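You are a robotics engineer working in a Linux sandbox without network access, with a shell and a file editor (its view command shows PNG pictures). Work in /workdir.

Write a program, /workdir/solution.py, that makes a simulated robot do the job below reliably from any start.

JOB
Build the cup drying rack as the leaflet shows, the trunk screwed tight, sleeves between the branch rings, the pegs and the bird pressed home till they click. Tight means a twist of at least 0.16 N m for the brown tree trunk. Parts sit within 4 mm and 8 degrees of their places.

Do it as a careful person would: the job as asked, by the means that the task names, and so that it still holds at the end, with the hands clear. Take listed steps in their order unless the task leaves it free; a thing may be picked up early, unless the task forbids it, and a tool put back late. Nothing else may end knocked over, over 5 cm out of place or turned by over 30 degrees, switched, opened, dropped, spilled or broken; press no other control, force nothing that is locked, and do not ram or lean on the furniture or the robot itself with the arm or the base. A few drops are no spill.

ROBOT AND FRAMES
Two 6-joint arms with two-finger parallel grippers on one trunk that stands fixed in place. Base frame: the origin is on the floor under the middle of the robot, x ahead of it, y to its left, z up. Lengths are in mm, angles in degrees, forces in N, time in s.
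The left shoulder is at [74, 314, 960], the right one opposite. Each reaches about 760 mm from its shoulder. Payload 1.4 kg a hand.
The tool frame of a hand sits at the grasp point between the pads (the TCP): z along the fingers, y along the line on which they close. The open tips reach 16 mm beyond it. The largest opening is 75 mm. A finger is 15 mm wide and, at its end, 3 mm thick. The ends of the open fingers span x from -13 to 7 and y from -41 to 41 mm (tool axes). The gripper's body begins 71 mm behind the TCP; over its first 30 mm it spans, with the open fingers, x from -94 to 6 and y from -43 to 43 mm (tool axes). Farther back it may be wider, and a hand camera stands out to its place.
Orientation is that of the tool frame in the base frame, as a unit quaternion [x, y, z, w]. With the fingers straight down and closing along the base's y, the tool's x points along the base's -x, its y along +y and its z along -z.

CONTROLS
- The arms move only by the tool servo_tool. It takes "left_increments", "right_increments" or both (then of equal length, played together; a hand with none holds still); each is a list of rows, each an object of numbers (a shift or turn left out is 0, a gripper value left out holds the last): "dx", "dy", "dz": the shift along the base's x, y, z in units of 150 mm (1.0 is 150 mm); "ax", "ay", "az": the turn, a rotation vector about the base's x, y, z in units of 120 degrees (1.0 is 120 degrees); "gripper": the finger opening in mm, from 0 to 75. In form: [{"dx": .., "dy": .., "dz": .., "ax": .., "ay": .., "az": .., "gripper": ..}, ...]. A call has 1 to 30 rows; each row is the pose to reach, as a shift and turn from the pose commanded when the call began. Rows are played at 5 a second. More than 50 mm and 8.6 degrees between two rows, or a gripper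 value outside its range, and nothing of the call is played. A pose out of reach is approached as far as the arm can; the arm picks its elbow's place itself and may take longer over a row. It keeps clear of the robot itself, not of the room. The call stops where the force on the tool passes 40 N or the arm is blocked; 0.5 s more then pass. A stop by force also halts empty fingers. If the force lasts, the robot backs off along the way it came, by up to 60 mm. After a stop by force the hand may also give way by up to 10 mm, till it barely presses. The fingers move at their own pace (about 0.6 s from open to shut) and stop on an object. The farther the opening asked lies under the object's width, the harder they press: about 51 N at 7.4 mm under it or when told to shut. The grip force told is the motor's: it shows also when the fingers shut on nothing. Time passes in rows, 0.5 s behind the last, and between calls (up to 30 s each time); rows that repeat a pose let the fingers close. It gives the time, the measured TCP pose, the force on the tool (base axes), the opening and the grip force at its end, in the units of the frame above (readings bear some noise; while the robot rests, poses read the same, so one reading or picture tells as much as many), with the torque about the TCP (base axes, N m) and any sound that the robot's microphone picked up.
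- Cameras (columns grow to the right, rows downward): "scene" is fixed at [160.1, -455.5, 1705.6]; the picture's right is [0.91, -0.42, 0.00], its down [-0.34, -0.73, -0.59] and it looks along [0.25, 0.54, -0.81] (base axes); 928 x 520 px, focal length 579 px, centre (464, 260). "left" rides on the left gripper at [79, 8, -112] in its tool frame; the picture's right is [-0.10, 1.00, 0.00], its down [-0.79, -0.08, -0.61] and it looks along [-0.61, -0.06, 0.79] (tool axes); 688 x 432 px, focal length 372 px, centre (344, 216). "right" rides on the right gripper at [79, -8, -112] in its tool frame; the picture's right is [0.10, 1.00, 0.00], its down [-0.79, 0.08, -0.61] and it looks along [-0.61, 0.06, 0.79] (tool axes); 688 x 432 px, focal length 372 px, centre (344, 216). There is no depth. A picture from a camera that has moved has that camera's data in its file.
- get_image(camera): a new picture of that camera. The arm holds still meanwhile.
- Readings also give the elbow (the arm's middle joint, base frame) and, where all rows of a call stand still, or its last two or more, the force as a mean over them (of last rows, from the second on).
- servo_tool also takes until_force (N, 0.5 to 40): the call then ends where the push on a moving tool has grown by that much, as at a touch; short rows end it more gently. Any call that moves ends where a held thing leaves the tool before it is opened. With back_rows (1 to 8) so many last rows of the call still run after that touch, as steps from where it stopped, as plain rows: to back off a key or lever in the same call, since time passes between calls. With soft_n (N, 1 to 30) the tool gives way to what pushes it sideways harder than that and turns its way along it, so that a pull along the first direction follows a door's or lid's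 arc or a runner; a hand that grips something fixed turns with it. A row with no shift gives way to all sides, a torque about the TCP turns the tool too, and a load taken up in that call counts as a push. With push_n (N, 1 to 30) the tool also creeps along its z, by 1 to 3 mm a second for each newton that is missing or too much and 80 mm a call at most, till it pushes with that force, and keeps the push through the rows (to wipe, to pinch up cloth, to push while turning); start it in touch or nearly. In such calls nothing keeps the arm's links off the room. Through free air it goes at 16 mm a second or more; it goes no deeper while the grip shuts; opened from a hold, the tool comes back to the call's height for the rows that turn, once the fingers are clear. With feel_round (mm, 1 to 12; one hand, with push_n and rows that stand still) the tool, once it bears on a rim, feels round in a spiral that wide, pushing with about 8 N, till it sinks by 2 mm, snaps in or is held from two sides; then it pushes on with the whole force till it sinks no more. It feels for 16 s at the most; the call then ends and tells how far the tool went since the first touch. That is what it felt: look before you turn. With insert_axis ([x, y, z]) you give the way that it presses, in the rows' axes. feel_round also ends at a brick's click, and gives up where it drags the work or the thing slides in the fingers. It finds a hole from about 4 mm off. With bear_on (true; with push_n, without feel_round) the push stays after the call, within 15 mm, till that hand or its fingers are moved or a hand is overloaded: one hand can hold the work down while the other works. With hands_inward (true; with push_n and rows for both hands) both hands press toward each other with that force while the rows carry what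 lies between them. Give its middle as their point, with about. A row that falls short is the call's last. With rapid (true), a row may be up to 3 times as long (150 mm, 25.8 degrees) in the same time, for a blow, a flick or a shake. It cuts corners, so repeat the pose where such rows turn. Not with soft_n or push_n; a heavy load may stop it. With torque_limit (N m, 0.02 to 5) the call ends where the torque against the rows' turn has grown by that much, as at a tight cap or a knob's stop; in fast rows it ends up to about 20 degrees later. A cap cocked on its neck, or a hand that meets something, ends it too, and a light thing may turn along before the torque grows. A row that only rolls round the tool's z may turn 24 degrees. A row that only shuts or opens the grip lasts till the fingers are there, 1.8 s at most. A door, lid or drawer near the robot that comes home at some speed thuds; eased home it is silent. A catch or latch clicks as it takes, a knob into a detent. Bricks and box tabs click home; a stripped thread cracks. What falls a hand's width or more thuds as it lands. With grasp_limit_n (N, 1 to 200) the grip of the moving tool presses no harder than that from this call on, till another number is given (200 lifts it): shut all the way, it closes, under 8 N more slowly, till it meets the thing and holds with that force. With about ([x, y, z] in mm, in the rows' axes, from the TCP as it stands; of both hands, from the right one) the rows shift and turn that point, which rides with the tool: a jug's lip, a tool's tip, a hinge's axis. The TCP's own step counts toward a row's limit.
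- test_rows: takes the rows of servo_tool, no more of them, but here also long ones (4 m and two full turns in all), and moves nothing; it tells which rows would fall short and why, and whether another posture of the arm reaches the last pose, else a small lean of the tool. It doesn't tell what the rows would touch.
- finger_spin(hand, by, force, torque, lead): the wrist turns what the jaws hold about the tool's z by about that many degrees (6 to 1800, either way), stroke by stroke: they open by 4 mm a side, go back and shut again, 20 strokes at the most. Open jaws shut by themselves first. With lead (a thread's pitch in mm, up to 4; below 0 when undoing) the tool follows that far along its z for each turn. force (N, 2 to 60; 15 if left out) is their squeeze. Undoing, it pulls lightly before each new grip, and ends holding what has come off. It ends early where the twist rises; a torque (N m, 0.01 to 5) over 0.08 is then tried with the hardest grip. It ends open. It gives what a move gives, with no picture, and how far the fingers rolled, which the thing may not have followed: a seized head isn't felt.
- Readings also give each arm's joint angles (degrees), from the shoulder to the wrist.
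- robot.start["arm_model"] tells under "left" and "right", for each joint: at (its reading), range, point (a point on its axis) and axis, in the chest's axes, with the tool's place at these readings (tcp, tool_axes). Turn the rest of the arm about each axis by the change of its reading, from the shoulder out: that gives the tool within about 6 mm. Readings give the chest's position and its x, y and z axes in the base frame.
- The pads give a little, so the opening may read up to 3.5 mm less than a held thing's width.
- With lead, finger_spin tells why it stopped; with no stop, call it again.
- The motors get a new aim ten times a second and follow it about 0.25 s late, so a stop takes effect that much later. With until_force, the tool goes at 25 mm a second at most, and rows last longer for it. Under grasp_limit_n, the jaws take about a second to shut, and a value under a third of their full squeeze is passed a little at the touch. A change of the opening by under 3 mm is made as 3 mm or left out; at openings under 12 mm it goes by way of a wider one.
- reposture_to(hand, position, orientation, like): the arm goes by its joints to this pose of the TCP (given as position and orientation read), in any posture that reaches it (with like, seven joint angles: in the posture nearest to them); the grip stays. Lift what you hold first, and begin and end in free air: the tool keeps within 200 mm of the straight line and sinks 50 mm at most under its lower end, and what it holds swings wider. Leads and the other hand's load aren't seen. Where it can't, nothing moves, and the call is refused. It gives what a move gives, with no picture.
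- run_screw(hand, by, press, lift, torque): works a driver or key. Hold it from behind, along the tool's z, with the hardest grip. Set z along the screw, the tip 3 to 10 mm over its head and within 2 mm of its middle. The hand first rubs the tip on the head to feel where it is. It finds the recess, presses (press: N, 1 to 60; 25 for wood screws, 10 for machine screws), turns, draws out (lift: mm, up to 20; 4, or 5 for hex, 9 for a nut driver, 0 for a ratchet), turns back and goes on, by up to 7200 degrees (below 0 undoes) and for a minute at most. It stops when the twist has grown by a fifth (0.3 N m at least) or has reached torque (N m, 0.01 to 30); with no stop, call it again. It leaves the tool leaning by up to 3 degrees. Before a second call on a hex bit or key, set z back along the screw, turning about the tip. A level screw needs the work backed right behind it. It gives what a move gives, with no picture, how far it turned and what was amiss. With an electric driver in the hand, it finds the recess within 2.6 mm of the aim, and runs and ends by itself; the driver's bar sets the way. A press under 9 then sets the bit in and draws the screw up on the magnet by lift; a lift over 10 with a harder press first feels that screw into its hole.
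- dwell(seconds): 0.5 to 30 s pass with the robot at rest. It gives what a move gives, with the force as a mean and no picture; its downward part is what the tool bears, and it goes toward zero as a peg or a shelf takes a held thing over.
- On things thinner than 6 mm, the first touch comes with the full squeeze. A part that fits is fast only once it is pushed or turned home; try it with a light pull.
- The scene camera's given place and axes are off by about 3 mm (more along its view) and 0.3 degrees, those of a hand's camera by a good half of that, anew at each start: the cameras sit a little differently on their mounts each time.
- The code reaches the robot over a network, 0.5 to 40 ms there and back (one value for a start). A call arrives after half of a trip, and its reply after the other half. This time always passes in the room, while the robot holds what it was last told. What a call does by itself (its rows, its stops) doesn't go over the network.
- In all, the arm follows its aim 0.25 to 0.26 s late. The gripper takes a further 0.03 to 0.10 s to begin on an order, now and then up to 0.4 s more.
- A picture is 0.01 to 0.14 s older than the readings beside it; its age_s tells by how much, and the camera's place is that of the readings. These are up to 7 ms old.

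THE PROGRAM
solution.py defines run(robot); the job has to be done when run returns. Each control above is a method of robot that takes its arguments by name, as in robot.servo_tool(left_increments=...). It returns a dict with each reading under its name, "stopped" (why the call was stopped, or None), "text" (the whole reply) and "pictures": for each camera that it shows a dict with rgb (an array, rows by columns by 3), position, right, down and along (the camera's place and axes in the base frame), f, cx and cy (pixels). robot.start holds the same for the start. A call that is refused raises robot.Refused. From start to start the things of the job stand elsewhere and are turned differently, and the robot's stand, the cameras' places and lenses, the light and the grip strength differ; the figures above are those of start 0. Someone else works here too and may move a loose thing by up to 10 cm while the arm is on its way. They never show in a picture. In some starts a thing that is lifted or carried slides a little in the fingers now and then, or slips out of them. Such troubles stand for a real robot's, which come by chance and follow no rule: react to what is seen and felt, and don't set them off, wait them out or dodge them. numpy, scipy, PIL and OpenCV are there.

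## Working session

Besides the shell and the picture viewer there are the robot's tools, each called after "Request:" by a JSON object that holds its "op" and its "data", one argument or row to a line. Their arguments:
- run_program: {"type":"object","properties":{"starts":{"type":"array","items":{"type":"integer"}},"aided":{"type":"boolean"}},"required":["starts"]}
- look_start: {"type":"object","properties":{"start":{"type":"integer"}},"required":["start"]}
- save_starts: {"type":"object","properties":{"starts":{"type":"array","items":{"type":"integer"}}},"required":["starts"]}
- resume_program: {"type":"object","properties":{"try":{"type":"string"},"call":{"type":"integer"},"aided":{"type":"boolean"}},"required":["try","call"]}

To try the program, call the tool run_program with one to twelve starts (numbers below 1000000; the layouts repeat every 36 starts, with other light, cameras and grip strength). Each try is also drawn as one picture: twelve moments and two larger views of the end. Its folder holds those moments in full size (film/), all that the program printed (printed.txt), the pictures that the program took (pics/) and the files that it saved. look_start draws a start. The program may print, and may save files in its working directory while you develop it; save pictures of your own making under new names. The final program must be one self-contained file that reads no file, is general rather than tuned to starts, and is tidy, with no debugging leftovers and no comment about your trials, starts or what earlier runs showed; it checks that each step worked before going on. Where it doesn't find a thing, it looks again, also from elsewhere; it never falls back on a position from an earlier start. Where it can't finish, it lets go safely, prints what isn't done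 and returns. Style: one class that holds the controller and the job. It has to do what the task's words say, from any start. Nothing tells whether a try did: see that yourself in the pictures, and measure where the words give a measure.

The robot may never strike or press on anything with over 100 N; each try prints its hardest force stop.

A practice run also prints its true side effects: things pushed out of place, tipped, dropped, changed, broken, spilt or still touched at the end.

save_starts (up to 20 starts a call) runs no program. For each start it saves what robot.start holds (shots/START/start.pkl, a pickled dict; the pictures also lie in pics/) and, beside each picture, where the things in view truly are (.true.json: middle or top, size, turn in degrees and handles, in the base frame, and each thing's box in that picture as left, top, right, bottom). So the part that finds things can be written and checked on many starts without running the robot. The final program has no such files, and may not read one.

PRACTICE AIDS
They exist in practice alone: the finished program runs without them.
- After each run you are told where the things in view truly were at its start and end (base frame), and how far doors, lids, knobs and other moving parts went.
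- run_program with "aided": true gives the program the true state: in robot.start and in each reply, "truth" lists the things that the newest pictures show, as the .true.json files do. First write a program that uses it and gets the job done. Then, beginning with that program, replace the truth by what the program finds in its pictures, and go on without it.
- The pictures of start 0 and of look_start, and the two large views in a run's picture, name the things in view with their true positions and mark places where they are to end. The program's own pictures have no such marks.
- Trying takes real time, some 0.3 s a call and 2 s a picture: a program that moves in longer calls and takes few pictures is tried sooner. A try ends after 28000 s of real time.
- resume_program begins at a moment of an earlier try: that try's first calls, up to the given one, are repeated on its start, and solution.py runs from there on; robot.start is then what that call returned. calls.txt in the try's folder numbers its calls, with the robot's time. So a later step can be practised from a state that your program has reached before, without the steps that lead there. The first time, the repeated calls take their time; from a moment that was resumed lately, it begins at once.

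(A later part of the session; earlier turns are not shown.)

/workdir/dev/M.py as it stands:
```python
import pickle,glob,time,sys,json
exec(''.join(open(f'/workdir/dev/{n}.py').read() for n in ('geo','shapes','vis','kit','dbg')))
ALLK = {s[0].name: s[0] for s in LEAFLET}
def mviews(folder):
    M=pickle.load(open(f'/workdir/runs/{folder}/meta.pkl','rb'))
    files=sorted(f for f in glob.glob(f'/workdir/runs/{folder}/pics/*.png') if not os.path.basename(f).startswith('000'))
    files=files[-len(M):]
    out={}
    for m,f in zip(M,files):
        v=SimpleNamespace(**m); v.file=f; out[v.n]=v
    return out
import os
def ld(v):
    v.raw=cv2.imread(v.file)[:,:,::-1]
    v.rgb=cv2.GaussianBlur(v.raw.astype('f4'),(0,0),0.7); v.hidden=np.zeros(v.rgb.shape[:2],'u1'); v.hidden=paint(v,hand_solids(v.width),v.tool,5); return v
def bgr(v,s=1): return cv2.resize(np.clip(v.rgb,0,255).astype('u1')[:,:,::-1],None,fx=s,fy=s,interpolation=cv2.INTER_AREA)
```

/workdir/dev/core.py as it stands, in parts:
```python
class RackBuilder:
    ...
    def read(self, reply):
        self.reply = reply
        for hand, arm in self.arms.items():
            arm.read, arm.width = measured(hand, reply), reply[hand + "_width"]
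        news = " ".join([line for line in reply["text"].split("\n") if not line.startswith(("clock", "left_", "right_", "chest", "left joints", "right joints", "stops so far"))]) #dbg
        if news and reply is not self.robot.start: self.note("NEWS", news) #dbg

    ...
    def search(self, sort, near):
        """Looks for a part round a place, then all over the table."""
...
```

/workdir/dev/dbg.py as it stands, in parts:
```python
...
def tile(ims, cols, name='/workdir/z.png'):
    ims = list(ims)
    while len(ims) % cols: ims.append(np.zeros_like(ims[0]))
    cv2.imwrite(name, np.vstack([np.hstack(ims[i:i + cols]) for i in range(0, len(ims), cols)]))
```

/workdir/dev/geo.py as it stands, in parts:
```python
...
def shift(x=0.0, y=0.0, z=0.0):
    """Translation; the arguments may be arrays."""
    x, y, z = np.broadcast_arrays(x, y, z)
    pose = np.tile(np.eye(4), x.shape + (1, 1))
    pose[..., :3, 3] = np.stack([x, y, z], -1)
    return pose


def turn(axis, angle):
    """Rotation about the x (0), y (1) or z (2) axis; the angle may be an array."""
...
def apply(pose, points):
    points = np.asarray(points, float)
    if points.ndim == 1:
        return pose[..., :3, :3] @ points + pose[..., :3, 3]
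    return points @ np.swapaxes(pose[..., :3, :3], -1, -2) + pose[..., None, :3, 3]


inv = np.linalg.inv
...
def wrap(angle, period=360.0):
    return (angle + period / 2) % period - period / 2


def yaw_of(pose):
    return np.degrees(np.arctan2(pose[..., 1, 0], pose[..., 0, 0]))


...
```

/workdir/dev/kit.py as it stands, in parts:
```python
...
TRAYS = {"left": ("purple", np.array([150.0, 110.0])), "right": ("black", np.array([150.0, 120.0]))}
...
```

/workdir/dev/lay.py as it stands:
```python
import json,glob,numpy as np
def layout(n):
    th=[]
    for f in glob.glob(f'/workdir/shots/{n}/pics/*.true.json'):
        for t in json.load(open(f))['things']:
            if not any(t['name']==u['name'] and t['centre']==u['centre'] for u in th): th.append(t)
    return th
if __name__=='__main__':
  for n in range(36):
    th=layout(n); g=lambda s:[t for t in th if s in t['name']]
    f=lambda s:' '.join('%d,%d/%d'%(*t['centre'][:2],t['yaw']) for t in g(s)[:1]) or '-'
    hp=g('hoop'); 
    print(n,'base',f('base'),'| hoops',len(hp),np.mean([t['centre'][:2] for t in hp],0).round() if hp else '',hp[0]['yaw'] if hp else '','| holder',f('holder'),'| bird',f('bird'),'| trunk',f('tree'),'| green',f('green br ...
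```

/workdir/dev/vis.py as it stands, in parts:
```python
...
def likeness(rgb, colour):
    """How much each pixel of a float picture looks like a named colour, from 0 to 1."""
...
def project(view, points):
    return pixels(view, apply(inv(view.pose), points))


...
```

View /workdir/z.png

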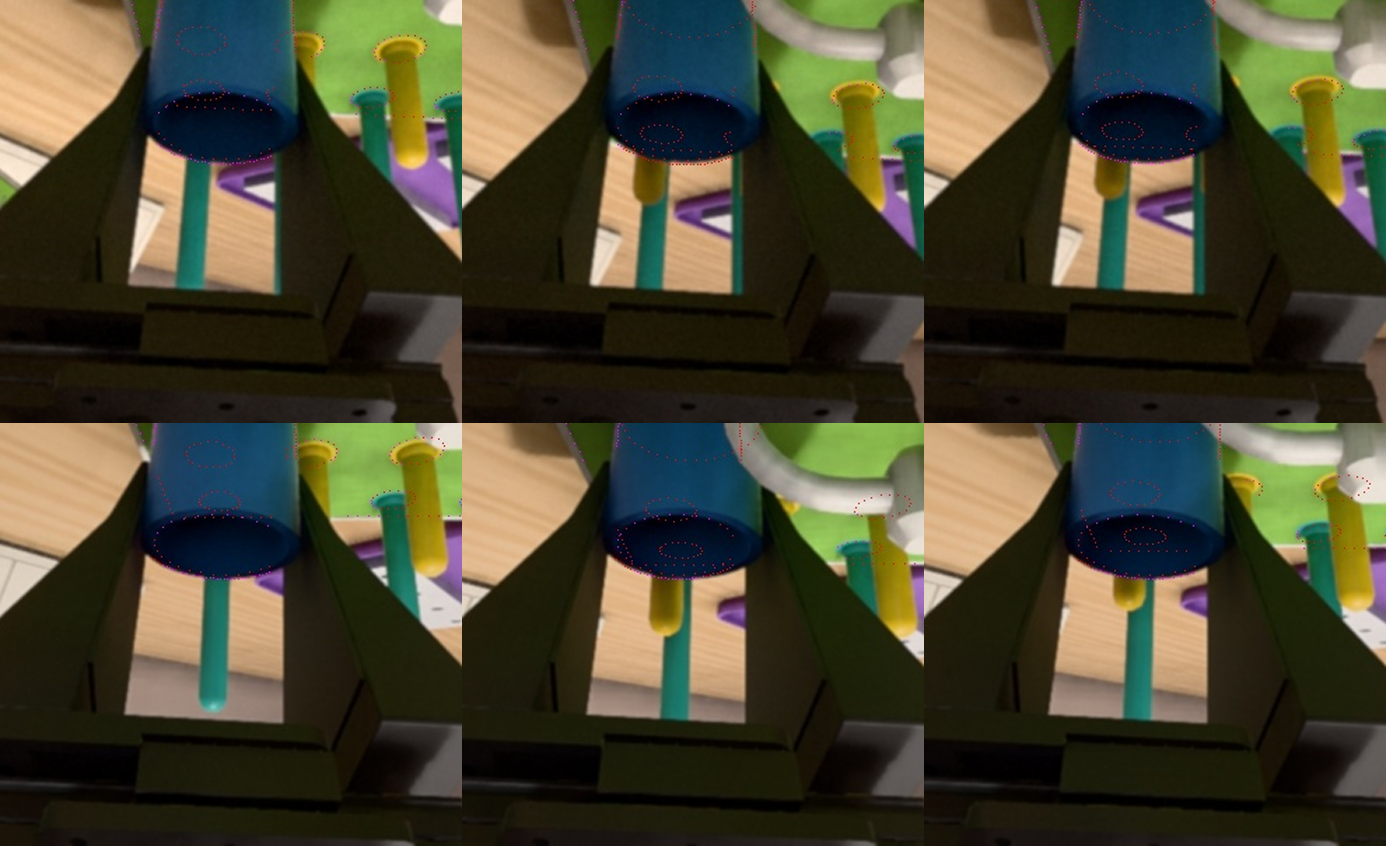

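```bash
cd /workdir; cat > /tmp/t.py <<'EOF'
exec(open('/workdir/dev/M.py').read())
ims=[]
for f,ns in (('036_start14',(508,518,530)),('036_start19',(606,611,622))):
    V=mviews(f)
    for n in ns:
        v=ld(V[n]); im=cv2.imread(f'runs/{f}/o{n:04d}.jpg')
        ims.append(cv2.resize(im[0:250,220:480],None,fx=1.8,fy=1.8,interpolation=cv2.INTER_CUBIC))
tile(ims,3)
EOF
python3 /tmp/t.py
```

```text
(no output)
```

View /workdir/z.png

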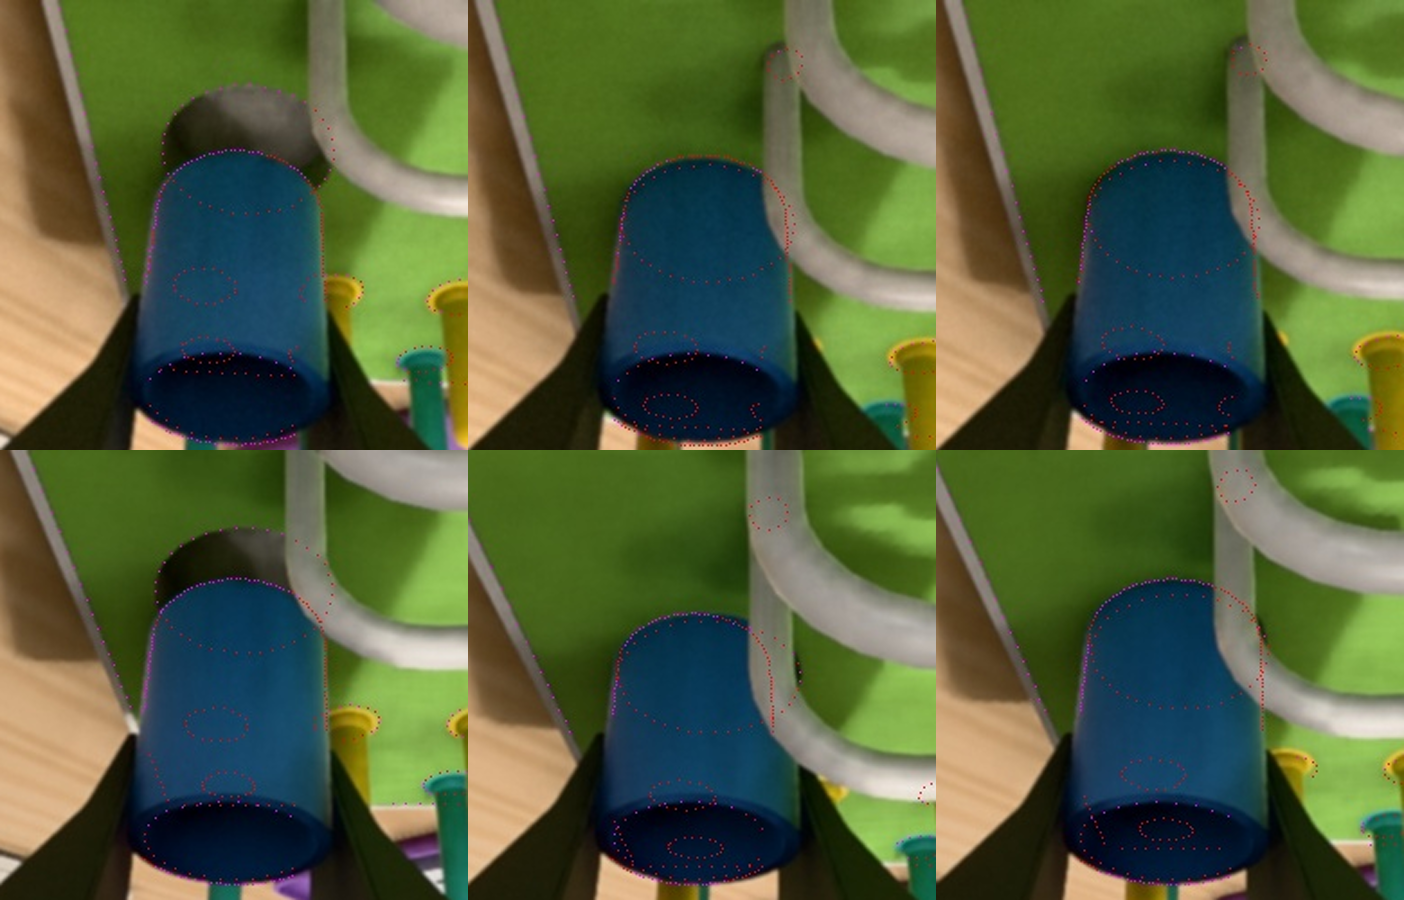

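```bash
cd /workdir; grep -l feel_round dev/*.py; grep -h feel_round dev/*.py | cut -c1-220; cd runs; sh(){ awk -v a=$2 -v b=$3 '$1>=a && $1<=b' 036_start$1/log.txt | grep -v CHECKPOINT | sed 's/  */ /g' | cut -c1-${4:-190}; echo; }; sh 16 704 735 200; sh 11 283 294 130; sh 14 683 697 120; sh 14 728 742 120; for s in 11 16 4 14 19 5 7; do grep -E "CHECK (green|oran|pink)" 036_start$s/log.txt | sed 's/  */ /g' | cut -d' ' -f3,5- | sed 's/click.*//' | tr '\n' '|'; echo; done
```

```text
dev/e8.py
    B.send(h,[arm.aim]*5,push_n=20,feel_round=4,insert_axis=list(map(float,z))); G=B.both(h,S,G,spread(1,1,(0,0,47)),tag='felt')
 705 at [ 13.4 34.9 178.1] lean 0.7 held 0.79/150 wide 0.80/154 by [ 0. -0.1 -0.1 -0. -0. 0.2] sw -0.2 base 0.90/43 tru 0.00/0 gre 0.77/119 sle 0.95/19 ora 0.89/216 sle 0.42/44 by [-3.7 -1.7 1.4 -0.4 
 706 lined up in 1 [ 0.5 -0.2 -0. ] from 1.4 [[0.1, nan, 0.1]]
 707 dropped [ 12.2 35.8 164.8]
 710 at [ 12.7 35.7 157.9] lean 3.4 held 0.86/162 wide 0.84/158 by [-0.1 0. 0. 0.1 -0. -0.2] sw -0.1 base 0.97/29 tru 0.46/13 gre 0.72/175 sle 1.00/24 ora 0.85/162 sle 0.42/22 by [-0.9 0.4 -0.8 0.4 0.
 710 IN pink ring attempt 0 bias [ 1.3 0.3 -14.1]
 712 lowered to [ 13. 36.5 147.8] want 146.0 [3.2, 4.5, 3.0]
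 717 CHECK pink ring 0.81/220 [-0.6 -0.2 2.3] lean 1.2 yaw 0.2 click False base 0.94/32 tru 0.00/0 gre 0.67/45 sle 0.90/19 ora 0.81/147 sle 0.00/0 by [ 2.9 -0.7 0.9 -0.4 -0.2 -0.7]
 717 take bird [ 264. -413. 749.] worth 7.8 tilt 5 [-22. 14. 144. 22. -5. -95.]
 719 seen 1.00/91 [ 1.1 1.5 0.6 0.1 0. -1.6]
 722 NEWS stopped in row 1 (right hand): the force on the tool passed its limit at 40 N (the readings are from after the stop); the commanded pose is now the measured one
 722 STOP lead [ 0.3 2.3 1.6 -3.6 0.2 0.6] [1.7, 0.3, 4.5]
 722 TROUBLE the right arm stopped short (stopped in row 1 (right hand): the force on the tool passed its limit at 40 N (the readings are from after the stop); the commanded pose is now the measured o
 725 search base 1.00 72 [320.66 -83.57 764.34 -0.88 0.42 28.33]
 727 search base 1.00 80 [322.49 -80.3 765.65 -0.44 0.06 28.43]
 729 search base 1.00 98 [321.92 -82.9 764.56 -0.05 0.37 28.26]
 731 search base 1.00 75 [319.53 -81.81 765.13 -0.21 0.61 28.36]
 733 search base 1.00 92 [324.67 -82.04 766.04 -0.1 -0.09 28.25]
 735 search base 1.00 65 [320.06 -82.28 763.87 -0.28 0.7 28.46]
 735 TROUBLE the base was not found

 284 CHECK teal peg 0.76/122 [0.6 0.1 2. ] lean 0.5 yaw 0.2 click True base 0.28/8 by [ 0. 0. -0. -0. 0. 0.]
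 284 take teal peg [608. 350. 749.] worth 10.7 tilt 25 [ 5. 56. 57. 42. 0. 0.]
 286 seen 0.59/87 [ 0.5 0.4 0.3 0. 0.1 -0. ]
 288 TROUBLE the teal peg was not where it had been
 292 search base 1.00 273 [424.63 36.31 766.03 0.11 0.01 41.52]
 292 take teal peg [611. 351. 749.] worth 10.7 tilt 25 [ 5. 57. 55. 42. 0. 0.]
 294 seen 0.98/152 [ 2. 2.5 -0.6 0.5 0.1 -0. ]

 683 seen 0.74/83 [ 2.8 -0.1 -1.5 0.2 -0.3 0. ]
 686 grip 9.5 off [-11.9 11.2 -11.4 -3.4 -1.2 -0. ] moved [-3.1 8.1 1.8]
 688 TROUBLE the fingers missed the sleeve
 693 search base 0.99 118 [384.82 124.09 763.14 -0.19 0.15 50.73]
 695 search base 1.00 129 [387.73 123.37 765.07 -0.08 -0.06 50.44]
 695 take sleeve [ 411. -201. 747.] worth 9.9 tilt 35 [ 16. 23. 139. -17. 0. 1.]
 697 seen 0.81/97 [ 2.1 -0.3 -1.9 -0.3 -0.4 0. ]

 729 seen 0.82/281 [ 2.3 -2.1 -0.1 0. -0.1 -1. ]
 732 grip 24.0 off [-9.1 1. -0.3 0.1 -1.7 0.2] moved [ 0.2 -1.2 0.1]
 734 TROUBLE the fingers missed the orange ring
 739 search base 0.99 130 [383.22 125.19 763.41 0.02 0.34 50.84]
 739 take orange ring [ 457. -106. 749.] worth 9.8 tilt 35 [ 29. 34. 117. -5. 11. 16.]
 741 seen 0.83/270 [-0.1 0.3 -0.1 -0. -0.1 8.2]

CHECK ring 0.66/249 [ 1.5 -0. 1.1] lean 0.7 yaw -0.3 |CHECK ring 0.88/295 [-1.3 -0.2 3.3] lean 0.4 yaw -0.0 |CHECK ring 0.85/262 [-0.5 -0.6 2.6] lean 0.4 yaw 0.4 |
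CHECK ring 0.38/142 [ 0.2 -0.5 -0.1] lean 0.7 yaw 13.8 |CHECK ring 0.85/259 [-1. -0.6 3.6] lean 0.9 yaw -1.0 |CHECK ring 0.81/220 [-0.6 -0.2 2.3] lean 1.2 yaw 0.2 |
CHECK ring 0.84/308 [ 1. -0.1 -0.6] lean 0.3 yaw 0.8 |CHECK ring 0.21/61 [-0.1 -0.2 -4.1] lean 0.3 yaw 6.2 |CHECK ring 0.03/8 [-0.1 0.2 -3.6] lean 0.4 yaw 3.6 |
CHECK ring 0.32/131 [0.6 0. 2.8] lean 0.6 yaw 8.9 |CHECK ring 0.58/208 [-1. -0.3 0.8] lean 0.9 yaw 2.1 |CHECK ring 0.74/225 [ 0.2 -0.3 2. ] lean 0.4 yaw 0.4 |
CHECK ring 0.55/220 [ 0.9 -0. 0.6] lean 1.1 yaw -0.8 |CHECK ring 0.85/300 [-1.2 -0.2 2.9] lean 0.5 yaw 0.4 |
CHECK ring 0.59/231 [0.7 0.6 2. ] lean 1.4 yaw 13.1 |CHECK ring 0.88/303 [-1.4 -0.8 3.2] lean 0.5 yaw 0.0 |CHECK ring 0.79/246 [-0.3 -0. 2.1] lean 0.7 yaw -0.1 |
CHECK ring 0.56/220 [ 0.7 -0.1 -0.9] lean 0.5 yaw 10.3 |CHECK ring 0.83/289 [-1.4 -0.2 3.3] lean 0.6 yaw 0.3 |CHECK ring 0.78/238 [-0.7 -0.8 1.8] lean 0.6 yaw -0.5 |
```

```bash
cd /workdir/runs; grep -E "^ *(719|720|721|722|723)\b" 036_start16/calls.txt | cut -c1-200; for s in 11 16 4 14 19 5 7; do grep -B3 -E "CHECK green" 036_start$s/log.txt | grep -E "lowered|CHECK" | sed 's/  */ /g' | sed 's/click.*//' | tr '\n' '|';  grep -E "take green" 036_start$s/log.txt | cut -c20-120; done; cd ..; cat > /tmp/t.py <<'EOF'
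exec(open('/workdir/dev/M.py').read())
import re
ims=[cv2.imread('runs/036_start16/o0719.jpg')]
for s in (16,5,7):
    L=open(f'runs/036_start{s}/log.txt').read().split('\n')
    n=[int(l.split()[0]) for l in L if 'CHECK green' in l][0]
    ims.append(cv2.imread(f'runs/036_start{s}/o{n:04d}.jpg'))
tile(ims,2)
EOF
python3 /tmp/t.py
```

```text
719 1258.1 s get_image
720 1259.9 s servo_tool
721 1261.5 s servo_tool
722 1262.4 s servo_tool
723 1264.5 s servo_tool
 582 lowered to [18.2 36.7 83.7] want 82.0 [-1.2, 0.6, 1.0]| 586 CHECK green ring 0.66/249 [ 1.5 -0. 1.1] lean 0.7 yaw -0.3 |g [ 630. -189.  748.] worth 10.2 tilt 30 [11. 63. 60. 27.  0.  0.]
 595 lowered to [13.5 35.9 83.2] want 84.0 [0.0, 0.4, 4.4]| 599 CHECK green ring 0.38/142 [ 0.2 -0.5 -0.1] lean 0.7 yaw 13.8 |g [ 510. -343.  748.] worth 10.9 tilt 15 [-6. 47. 87. 31. -2. -9.]
 531 lowered to [16. 37.6 83.9] want 82.0 [0.9, -0.5, 2.4]| 535 CHECK green ring 0.84/308 [ 1. -0.1 -0.6] lean 0.3 yaw 0.8 |g [ 479. -286.  748.] worth 10.6 tilt 20 [  2.  37. 106.  17.  -2.  -6.]
 677 lowered to [14.6 35.3 81.7] want 82.0 [0.5, 2.0, 1.8]| 681 CHECK green ring 0.32/131 [0.6 0. 2.8] lean 0.6 yaw 8.9 |g [ 558. -110.  748.] worth 9.9 tilt 35 [22. 49. 89.  7.  7. 10.]
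 786 lowered to [15.4 36.8 84.8] want 82.0 [-0.5, 1.7, 1.9]| 790 CHECK green ring 0.55/220 [ 0.9 -0. 0.6] lean 1.1 yaw -0.8 |g [ 626. -160.  748.] worth 9.8 tilt 35 [16. 60. 67. 19. 11. 15.]
 589 lowered to [16.2 36.6 92.1] want 84.0 [-1.2, -0.7, 2.6]| 593 CHECK green ring 0.59/231 [0.7 0.6 2. ] lean 1.4 yaw 13.1 |g [ 467. -156.  748.] worth 10.1 tilt 30 [ 20.  34. 115.   1.   4.   7.]
 615 lowered to [15.2 37.6 81.3] want 82.0 [0.5, 0.5, 4.8]| 619 CHECK green ring 0.56/220 [ 0.7 -0.1 -0.9] lean 0.5 yaw 10.3 |g [ 515. -171.  748.] worth 10.1 tilt 30 [ 17.  41. 103.   7.   5.   8.]
```

View /workdir/z.png

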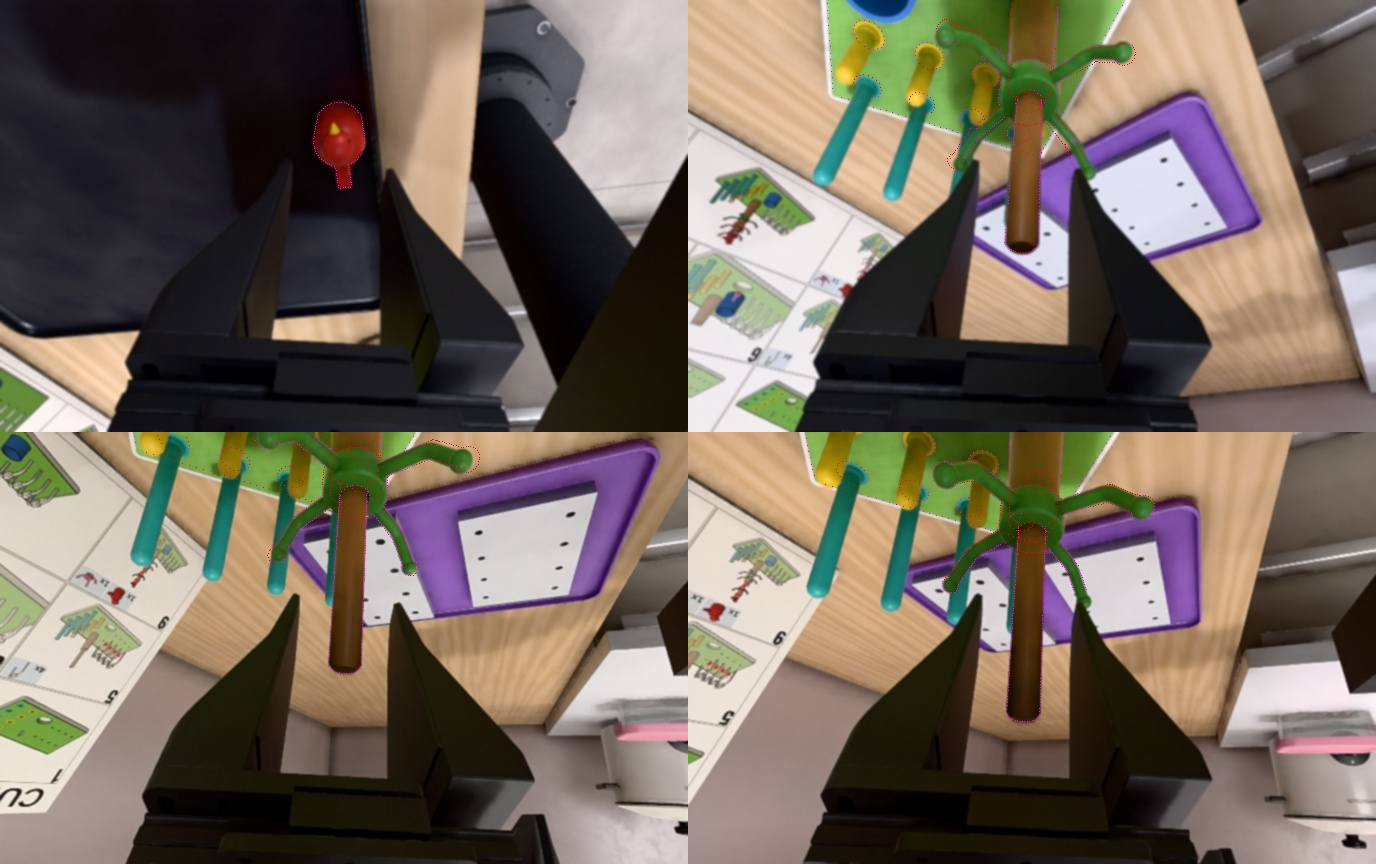

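```bash
cd /workdir/runs; sh(){ awk -v a=$2 -v b=$3 '$1>=a && $1<=b' 036_start$1/log.txt | grep -v CHECKPOINT | sed 's/  */ /g' | cut -c1-${4:-190}; echo; }; sh 5 546 593 150; sh 16 569 599 150; cd ..; cat > /tmp/t.py <<'EOF'
exec(open('/workdir/dev/M.py').read())
ims=[]
for s,a,b in ((5,546,593),(16,569,599)):
    fs=[f for f in sorted(glob.glob(f'runs/036_start{s}/o*.jpg')) if a<int(f[-8:-4])<b]
    print([f[-8:-4] for f in fs])
    ims+=[cv2.resize(cv2.imread(f)[0:330,170:520],None,fx=1.3,fy=1.3) for f in (fs[1],fs[-2],fs[-1])]
tile(ims,3)
EOF
python3 /tmp/t.py
```

```text
 546 CHECK holder 0.62/122 [-0.5 0. 0.4] lean 1.0 yaw -0.0 click False base 1.00/49 by [ 4. -1. 1.6 0.1 -0.1 0.2]
 546 take green ring [ 467. -156. 748.] worth 10.1 tilt 30 [ 20. 34. 115. 1. 4. 7.]
 548 seen 0.92/384 [-2.4 0.3 2. 0. 0.2 -0.2]
 551 grip 26.9 off [-0.8 0.5 -0.5 -0.1 -0.2 -0. ] moved [-0.1 -0.6 0.3]
 554 lifted held 0.25/81 wide 0.30/95 by [-2.3 -0.3 -0.7 -0. 0.4 0.3] sw 0.4
 554 enter margin 11.9 [ 52. 38. 60. 52. -6. -10.]
 556 at [ 13.7 35.5 194.5] lean 0.8 held 0.16/51 wide 0.19/60 by [-2.7 -0.6 -0.6 -0.2 0.6 0.6] sw 0.0 base 1.00/18 tru 1.00/96 by [ 3.5 1.2 3.2 -0.1 -
 560 at [ 17.1 37.5 176.9] lean 0.6 held 0.13/44 wide 0.13/41 by [-2.6 -0.6 -0.7 -0.3 0.6 0.4] sw -0.0 base 1.00/21 tru 1.00/104 by [-1.4 -1.5 0.9 -0.
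 562 lined up in 2 [-0.3 -0.5 0.3] from 3.3 [[-0.5, -0.0, nan], [-0.2, -0.0, nan]]
 563 at [ 15.7 37.2 174.3] lean 0.4 held 0.13/43 wide 0.15/48 by [-2.4 -0.4 -0.6 -0.1 0.2 0.4] sw 0.0 base 1.00/23 tru 0.98/107 by [-1.1 -1.1 0.4 -0. 
 564 lined up in 1 [ 0.2 -0.1 0.1] from 2.0 [[0.0, 0.1, 0.1]]
 565 dropped [ 13.6 35.8 170.2]
 568 at [ 15.7 36.2 169.6] lean 1.0 held 0.17/53 wide 0.18/56 by [-2.6 -0.6 -0.4 -0.4 0.7 0.9] sw -0.1 base 1.00/24 tru 0.99/111 by [-2.3 -0.1 -0.2 0.
 570 at [ 16.1 36.3 169.3] lean 1.0 held 0.12/39 wide 0.13/43 by [-2.5 -0.6 -0.4 -0.4 0.8 0.9] sw -0.1 base 0.96/25 tru 0.98/111 by [-0.7 -0.1 -0.1 0.
 570 MISS green ring 0
 575 at [ 11.3 34.7 177.2] lean 0.7 held 0.13/42 wide 0.11/35 by [-0.9 -4.7 -3.2 -0.4 0.5 0.9] sw -0.1 base 1.00/22 tru 0.99/108 by [-1.3 -0.3 -0.2 0.
 580 lined up in 5 [ 0.2 -0.2 -0.1] from 3.1 [[-0.1, -0.2, nan], [0.3, -0.2, nan], [-0.6, -0.1, nan], [-0.1, nan, nan], [-0.1, -0.1, nan]]
 581 at [ 14.5 35.9 178.2] lean 0.3 held 0.12/39 wide 0.14/44 by [-0.8 -4.6 -3.2 -0.2 0.2 0.8] sw 0.0 base 1.00/20 tru 1.00/104 by [-0.5 0.2 0.2 -0. 0
 581 lined up in 0 [-0.3 -0.2 -0.1] from 0.4 []
 582 dropped [ 14.4 35.8 170.9]
 585 at [ 16.2 35.9 169.1] lean 0.5 held 0.11/37 wide 0.13/42 by [-0.8 -4.7 -3.3 -0.4 0.5 0.8] sw -0.1 base 1.00/20 tru 1.00/109 by [-1.4 0.1 -0. 0.1 
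 587 at [ 17. 36.6 158.5] lean 1.5 held 0.14/47 wide 0.16/49 by [-1.1 -4.8 -3.4 -0.4 0.6 0.3] sw -0.0 base 1.00/25 tru 1.00/111 by [-0.7 -0.3 -0.2 0.1
 587 IN green ring attempt 1 bias [ -3. 0.2 -13.5]
 589 lowered to [16.2 36.6 92.1] want 84.0 [-1.2, -0.7, 2.6]
 593 CHECK green ring 0.59/231 [0.7 0.6 2. ] lean 1.4 yaw 13.1 click False base 0.00/0 tru 1.00/118 by [ 0.3 -0.8 0.7 -0.3 0.1 -0.2]
 593 take sleeve [ 313. -241. 749.] worth 9.7 tilt 30 [ 4. 11. 150. 1. -24. -52.]

 570 seen 0.95/358 [-3.4 0.8 -1.4 -0.3 0.1 -0.2]
 573 grip 26.7 off [-1.5 0.3 -2.3 0.1 -0.6 -0.1] moved [ 0.7 -0.2 1. ]
 576 lifted held 0.13/38 wide 0.19/61 by [ 0.7 -0.6 1. 0.2 -0. -0.2] sw 0.3
 576 enter margin 9.7 [45. 14. 92. 58. 0. 1.]
 578 at [ 13.8 36.7 205.8] lean 0.4 held 0.18/54 wide 0.26/78 by [ 1.2 -0.8 0.7 -0.7 -0.4 1.4] sw -0.3 base 0.91/41 tru 0.93/87 by [ 2.9 2. -0.2 0.4 -
 582 at [ 14.9 37.1 178.3] lean 0.6 held 0.18/53 wide 0.32/93 SLID by [ 9.2 0.9 -5.9 3. -18.2 3. ] sw 0.0 base 1.00/39 tru 0.89/91 by [-1.5 -0.1 0.1 0
 589 lined up in 7 [ 0. -0.2 -0.3] from 1.1 [[0.1, -0.2, nan], [0.1, -0.3, nan], [-0.2, -0.1, nan], [-0.2, -0.1, nan], [-0.0, -0.2, nan], [nan, 0.4, n
 590 dropped [ 14. 35.8 167.7]
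 593 at [ 14.6 37.1 159.9] lean 3.3 held 0.28/79 wide 0.31/82 by [ 9.9 0.9 -6.2 2.7 -18. 3.5] sw 0.1 base 0.96/45 tru 0.83/89 by [-1.1 -0.2 -0.2 0.1 0
 593 IN green ring attempt 0 bias [ -0.9 -0.9 -12.1]
 595 lowered to [13.5 35.9 83.2] want 84.0 [0.0, 0.4, 4.4]
 599 CHECK green ring 0.38/142 [ 0.2 -0.5 -0.1] lean 0.7 yaw 13.8 click False base 0.98/44 tru 0.78/91 by [ 1.1 -1.5 1.6 -0.3 0.1 -0.1]
 599 take sleeve [ 339. -469. 749.] worth 10.9 tilt 15 [-31. 25. 126. 14. -0. -1.]

['0548', '0554', '0556', '0560', '0563', '0568', '0570', '0575', '0581', '0585', '0587']
['0570', '0576', '0578', '0582', '0593']
```

View /workdir/z.png

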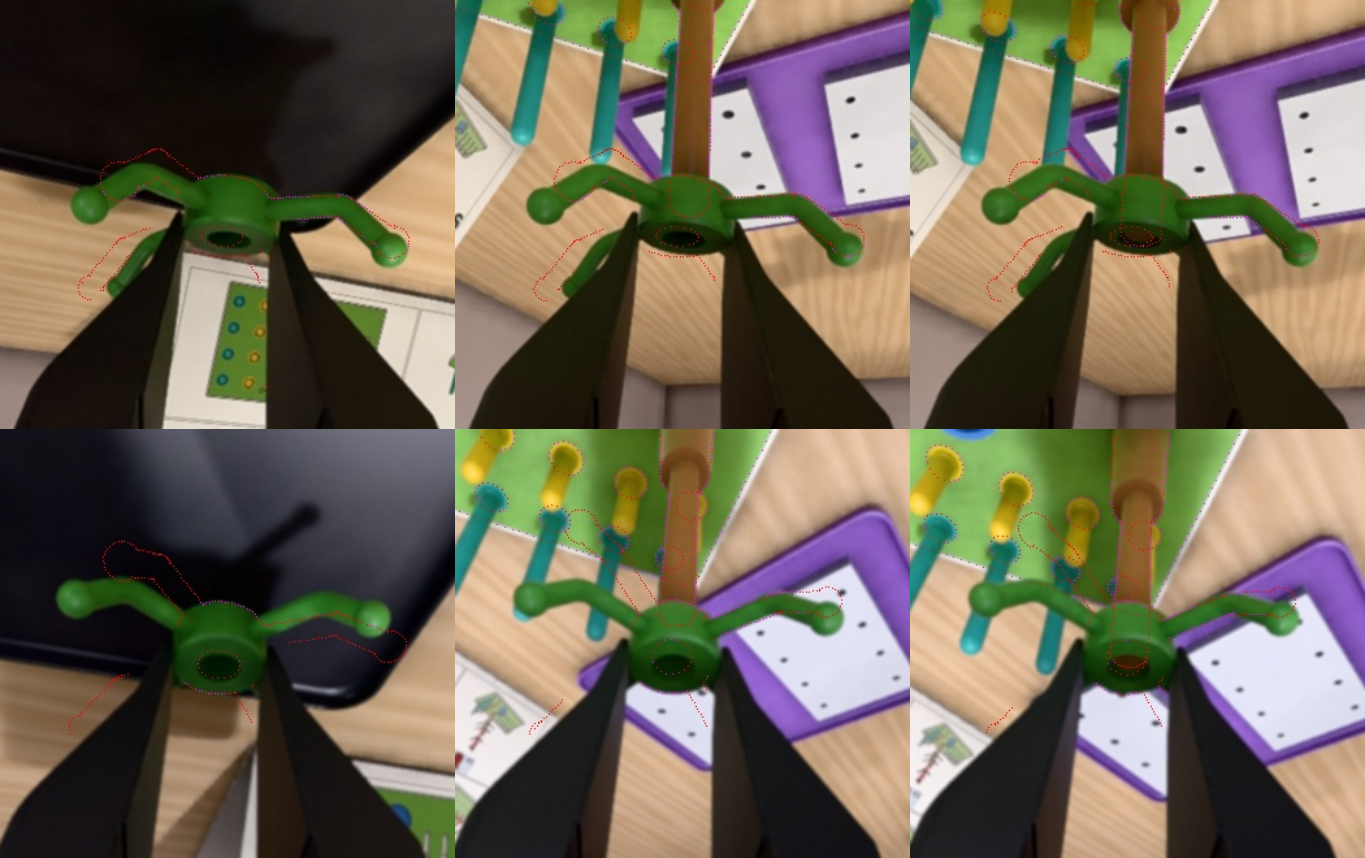

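```bash
cd /workdir; cat > /tmp/t.py <<'EOF'
exec(open('/workdir/dev/M.py').read())
import sys; sys.path.insert(0,'dev')
from lay import layout
th=layout(0)
for t in th:
    if 'tray' in t['name'] or 'bird' in t['name'] or 'leaf' in t['name']: print({k:v for k,v in t.items() if k!='box'})
print(sorted({t['name'] for n in range(36) for t in layout(n)}))
for n in range(36):
    th=layout(n); tr=[t for t in th if 'black tray' in t['name']]
    if not tr: continue
    T=shift(*tr[0]['centre'][:2])@turn(2,wrap(tr[0]['yaw'],180)+(90 if wrap(tr[0]['yaw'],180)<0 else -90))
    out=[]
    for t in th:
        if any(k in t['name'] for k in('bird','sleeve','holder','ring','tree')):
            p=apply(inv(T),t['centre']); d=np.array([150,120])-abs(p[:2])
            if d.min()<(34 if 'ring' not in t['name'] else 30): out.append('%s %d,%d/%d'%(t['name'].split()[-1],*d,wrap(t['yaw']-yaw_of(T))))
    print(n,out,end=' ')
EOF
python3 /tmp/t.py
```

```text
['blue spoon holder', 'brown trunk sleeve', 'green rack base', 'large green branch ring', 'medium orange branch ring', 'short yellow peg', 'small pink branch ring', 'tall teal peg', 'white plate hoop']
```

```bash
cd /workdir; ls shots/0/pics; python3 -c "
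import json
d=json.load(open('shots/0/pics/000_scene.true.json')); print(d.keys(), len(d['things'])); print(d['things'][0])
for f in ('left','right'):
    d=json.load(open('shots/0/pics/000_%s.true.json'%f)); print([t['name'] for t in d['things']])
"; cd runs; for s in 11 16 4 14 2 19 5 7; do grep -E "tray 0" 036_start$s/log.txt | sed -n '3p' | cut -c6-60 | tr '\n' ' '; grep FOUND 036_start$s/log.txt | grep -oE "\('(bir|sle|hol|tru)', [-0-9]+, [-0-9]+" | tr '\n' ' '; echo; done
```

```text
000_left.json
000_left.png
000_left.true.json
000_right.json
000_right.png
000_right.true.json
000_scene.json
000_scene.png
000_scene.true.json
dict_keys(['time_s', 'things']) 16
{'name': 'green rack base', 'centre': [470.0, 69.0, 763.0], 'size': [266.0, 176.0, 36.0], 'yaw': 145.0, 'tilt': 0, 'foot_top_z': [745.0, 781.0], 'box': [419, 252, 567, 349]}
['green rack base', 'white plate hoop', 'white plate hoop', 'white plate hoop', 'white plate hoop', 'blue spoon holder', 'large green branch ring', 'brown trunk sleeve', 'medium orange branch ring', 'brown trunk sleeve', 'small pink branch ring', 'short yellow peg', 'short yellow peg', 'short yellow peg', 'short yellow peg', 'tall teal peg']
['green rack base', 'white plate hoop', 'white plate hoop', 'white plate hoop', 'white plate hoop', 'blue spoon holder', 'large green branch ring', 'brown trunk sleeve', 'medium orange branch ring', 'brown trunk sleeve', 'small pink branch ring', 'short yellow peg', 'short yellow peg', 'short yellow peg', 'short yellow peg', 'tall teal peg']
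tray 0.86 [ 538. -252.    0.] ('hol', 435, -176 ('sle', 482, -335 ('sle', 498, -292 ('bir', 427, -281 ('tru', 648, -331 
tray 0.79 [ 406. -388.   -2.] ('tru', 503, -475 ('hol', 300, -307 ('sle', 339, -469 ('sle', 339, -415 ('bir', 264, -413 
tray 0.79 [ 378. -308.  -10.] ('sle', 305, -383 ('sle', 315, -328 ('tru', 471, -409 ('hol', 288, -218 ('bir', 261, -320 
tray 0.78 [ 466. -172.    0.] ('sle', 408, -256 ('sle', 408, -201 ('hol', 362, -97 ('bir', 353, -202 ('tru', 576, -248 
tray 0.79 [ 454. -372.   -2.] ('sle', 390, -456 ('sle', 379, -393 ('tru', 552, -457 ('hol', 349, -292 ('bir', 338, -397 
tray 0.82 [ 534. -220.   -2.] ('hol', 434, -138 ('sle', 471, -301 ('bir', 414, -226 ('tru', 635, -307 ('sle', 473, -244 
tray 0.81 [ 374. -212.   -2.] ('sle', 310, -296 ('sle', 313, -241 ('bir', 261, -253 ('hol', 268, -135 ('tru', 477, -295 
tray 0.77 [ 418. -216.   -8.] ('sle', 326, -310 ('bir', 301, -233 ('hol', 324, -129 ('tru', 512, -309 ('sle', 353, -237 
```

```bash
cd /workdir; cat > /tmp/t.py <<'EOF'
exec(open('/workdir/dev/M.py').read())
import re
ims=[]
for s in (16,14):
    f=f'036_start{s}'; V=mviews(f); L=[l for l in open(f'runs/{f}/log.txt') if ' tray 0' in l]
    for hand in ('right','left'):
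        ls=[l for l in L if V[int(l.split()[0])].hand==hand]
        x,y,a=map(float,re.search(r'\[(.*)\]',ls[-1]).group(1).split())
        v=ld(V[int(ls[0].split()[0])])
        T=shift(x,y)@turn(2,a)
        xs=np.arange(-200,200,1.); ys=np.arange(-160,160,1.)
        g=apply(T,np.stack([*np.meshgrid(xs,ys),np.full((len(ys),len(xs)),760.)],-1))
        im=cv2.remap(v.raw[:,:,::-1].copy(),project(v,g).astype('f4'),None,cv2.INTER_LINEAR)
        im=np.clip(255*(im/255.)**0.6,0,255).astype('u1')
        im=cv2.resize(im,None,fx=1.6,fy=1.6)
        h=TRAYS[hand][1]; cv2.rectangle(im,tuple(((np.array([200,160])-h)*1.6).astype(int)),tuple(((np.array([200,160])+h)*1.6).astype(int)),(0,0,255),1)
        ims.append(im)
tile(ims,2)
EOF
python3 /tmp/t.py
```

```text
(no output)
```

View /workdir/z.png

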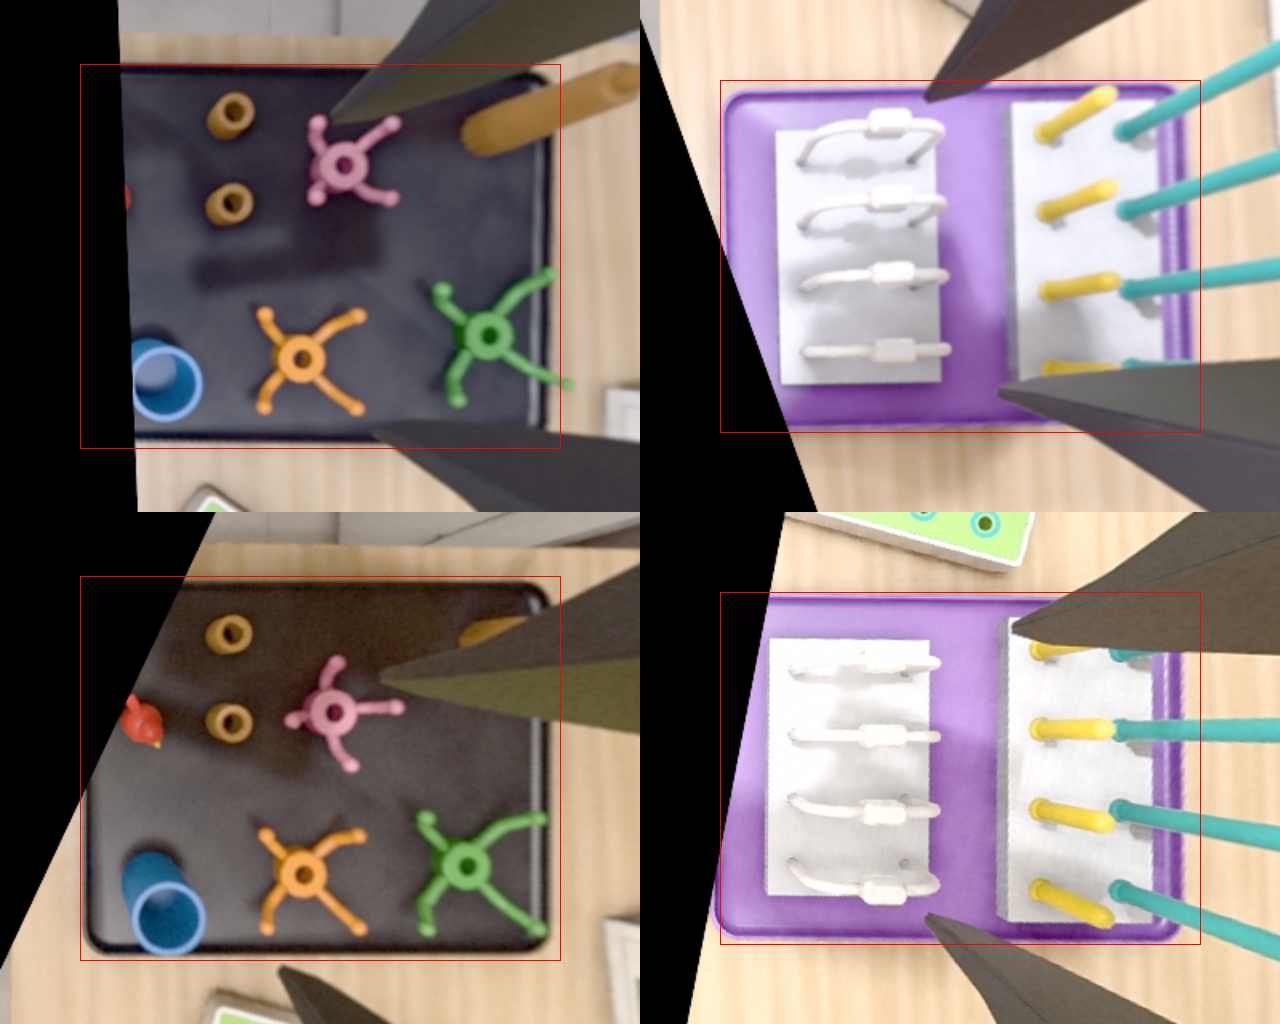

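```bash
cd /workdir; cat > /tmp/t.py <<'EOF'
exec(open('/workdir/dev/M.py').read())
import re
ims=[]
for s in (16,14,11,4,2,19,5,7):
    f=f'036_start{s}'; V=mviews(f); L=[l for l in open(f'runs/{f}/log.txt') if ' tray 0' in l]
    for hand in ('right','left'):
        ls=[l for l in L if V[int(l.split()[0])].hand==hand]
        x,y,a=map(float,re.search(r'\[(.*)\]',ls[-1]).group(1).split())
        T=shift(x,y)@turn(2,a)
        xs=np.arange(-200,200,1.); ys=np.arange(-160,160,1.)
        g=apply(T,np.stack([*np.meshgrid(xs,ys),np.full((len(ys),len(xs)),761.)],-1))
        S=0;W=0;I=0
        for l in ls:
            v=ld(V[int(l.split()[0])]); p=project(v,g).astype('f4')
            w=cv2.remap((v.hidden==0).astype('f4'),p,None,cv2.INTER_LINEAR)
            S=S+w*(cv2.remap(likeness(v.rgb,TRAYS[hand][0]).astype('f4'),p,None,cv2.INTER_LINEAR)-.3); W=W+w
            I=I+w[...,None]*cv2.remap(v.rgb,p,None,cv2.INTER_LINEAR)
        px=S[60:-60].sum(0); py=S[:,70:-70].sum(1)
        e=[-(np.argmax(np.cumsum(px[:80][::-1]))+120), np.argmax(np.cumsum(px[320:]))+121, -(np.argmax(np.cumsum(py[:70][::-1]))+90), np.argmax(np.cumsum(py[250:]))+91]
        print(s,hand,len(ls),e,e[1]-e[0],e[3]-e[2], end=' | ')
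        if s in(16,5): ims.append(cv2.resize(np.clip(255*(I/(W[...,None]+1e-3)/255)**.6,0,255).astype('u1')[:,:,::-1],None,fx=1.3,fy=1.3))
    print()
tile(ims,2)
EOF
python3 /tmp/t.py
```

```text
16 right 5 [np.int64(-147), np.int64(145), np.int64(-118), np.int64(119)] 292 237 | 16 left 5 [np.int64(-149), np.int64(143), np.int64(-107), np.int64(109)] 292 216 | 
14 right 3 [np.int64(-147), np.int64(142), np.int64(-117), np.int64(118)] 289 235 | 14 left 3 [np.int64(-155), np.int64(138), np.int64(-109), np.int64(109)] 293 218 | 
11 right 3 [np.int64(-149), np.int64(143), np.int64(-117), np.int64(121)] 292 238 | 11 left 6 [np.int64(-149), np.int64(144), np.int64(-106), np.int64(111)] 293 217 | 
4 right 3 [np.int64(-150), np.int64(142), np.int64(-120), np.int64(117)] 292 237 | 4 left 3 [np.int64(-149), np.int64(139), np.int64(-109), np.int64(110)] 288 219 | 
2 right 3 [np.int64(-133), np.int64(141), np.int64(-118), np.int64(119)] 274 237 | 2 left 4 [np.int64(-152), np.int64(141), np.int64(-106), np.int64(110)] 293 216 | 
19 right 3 [np.int64(-149), np.int64(141), np.int64(-119), np.int64(119)] 290 238 | 19 left 3 [np.int64(-155), np.int64(140), np.int64(-109), np.int64(110)] 295 219 | 
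5 right 3 [np.int64(-151), np.int64(141), np.int64(-121), np.int64(117)] 292 238 | 5 left 3 [np.int64(-140), np.int64(142), np.int64(-109), np.int64(106)] 282 215 | 
7 right 3 [np.int64(-149), np.int64(142), np.int64(-120), np.int64(116)] 291 236 | 7 left 3 [np.int64(-148), np.int64(142), np.int64(-107), np.int64(111)] 290 218 | 
```

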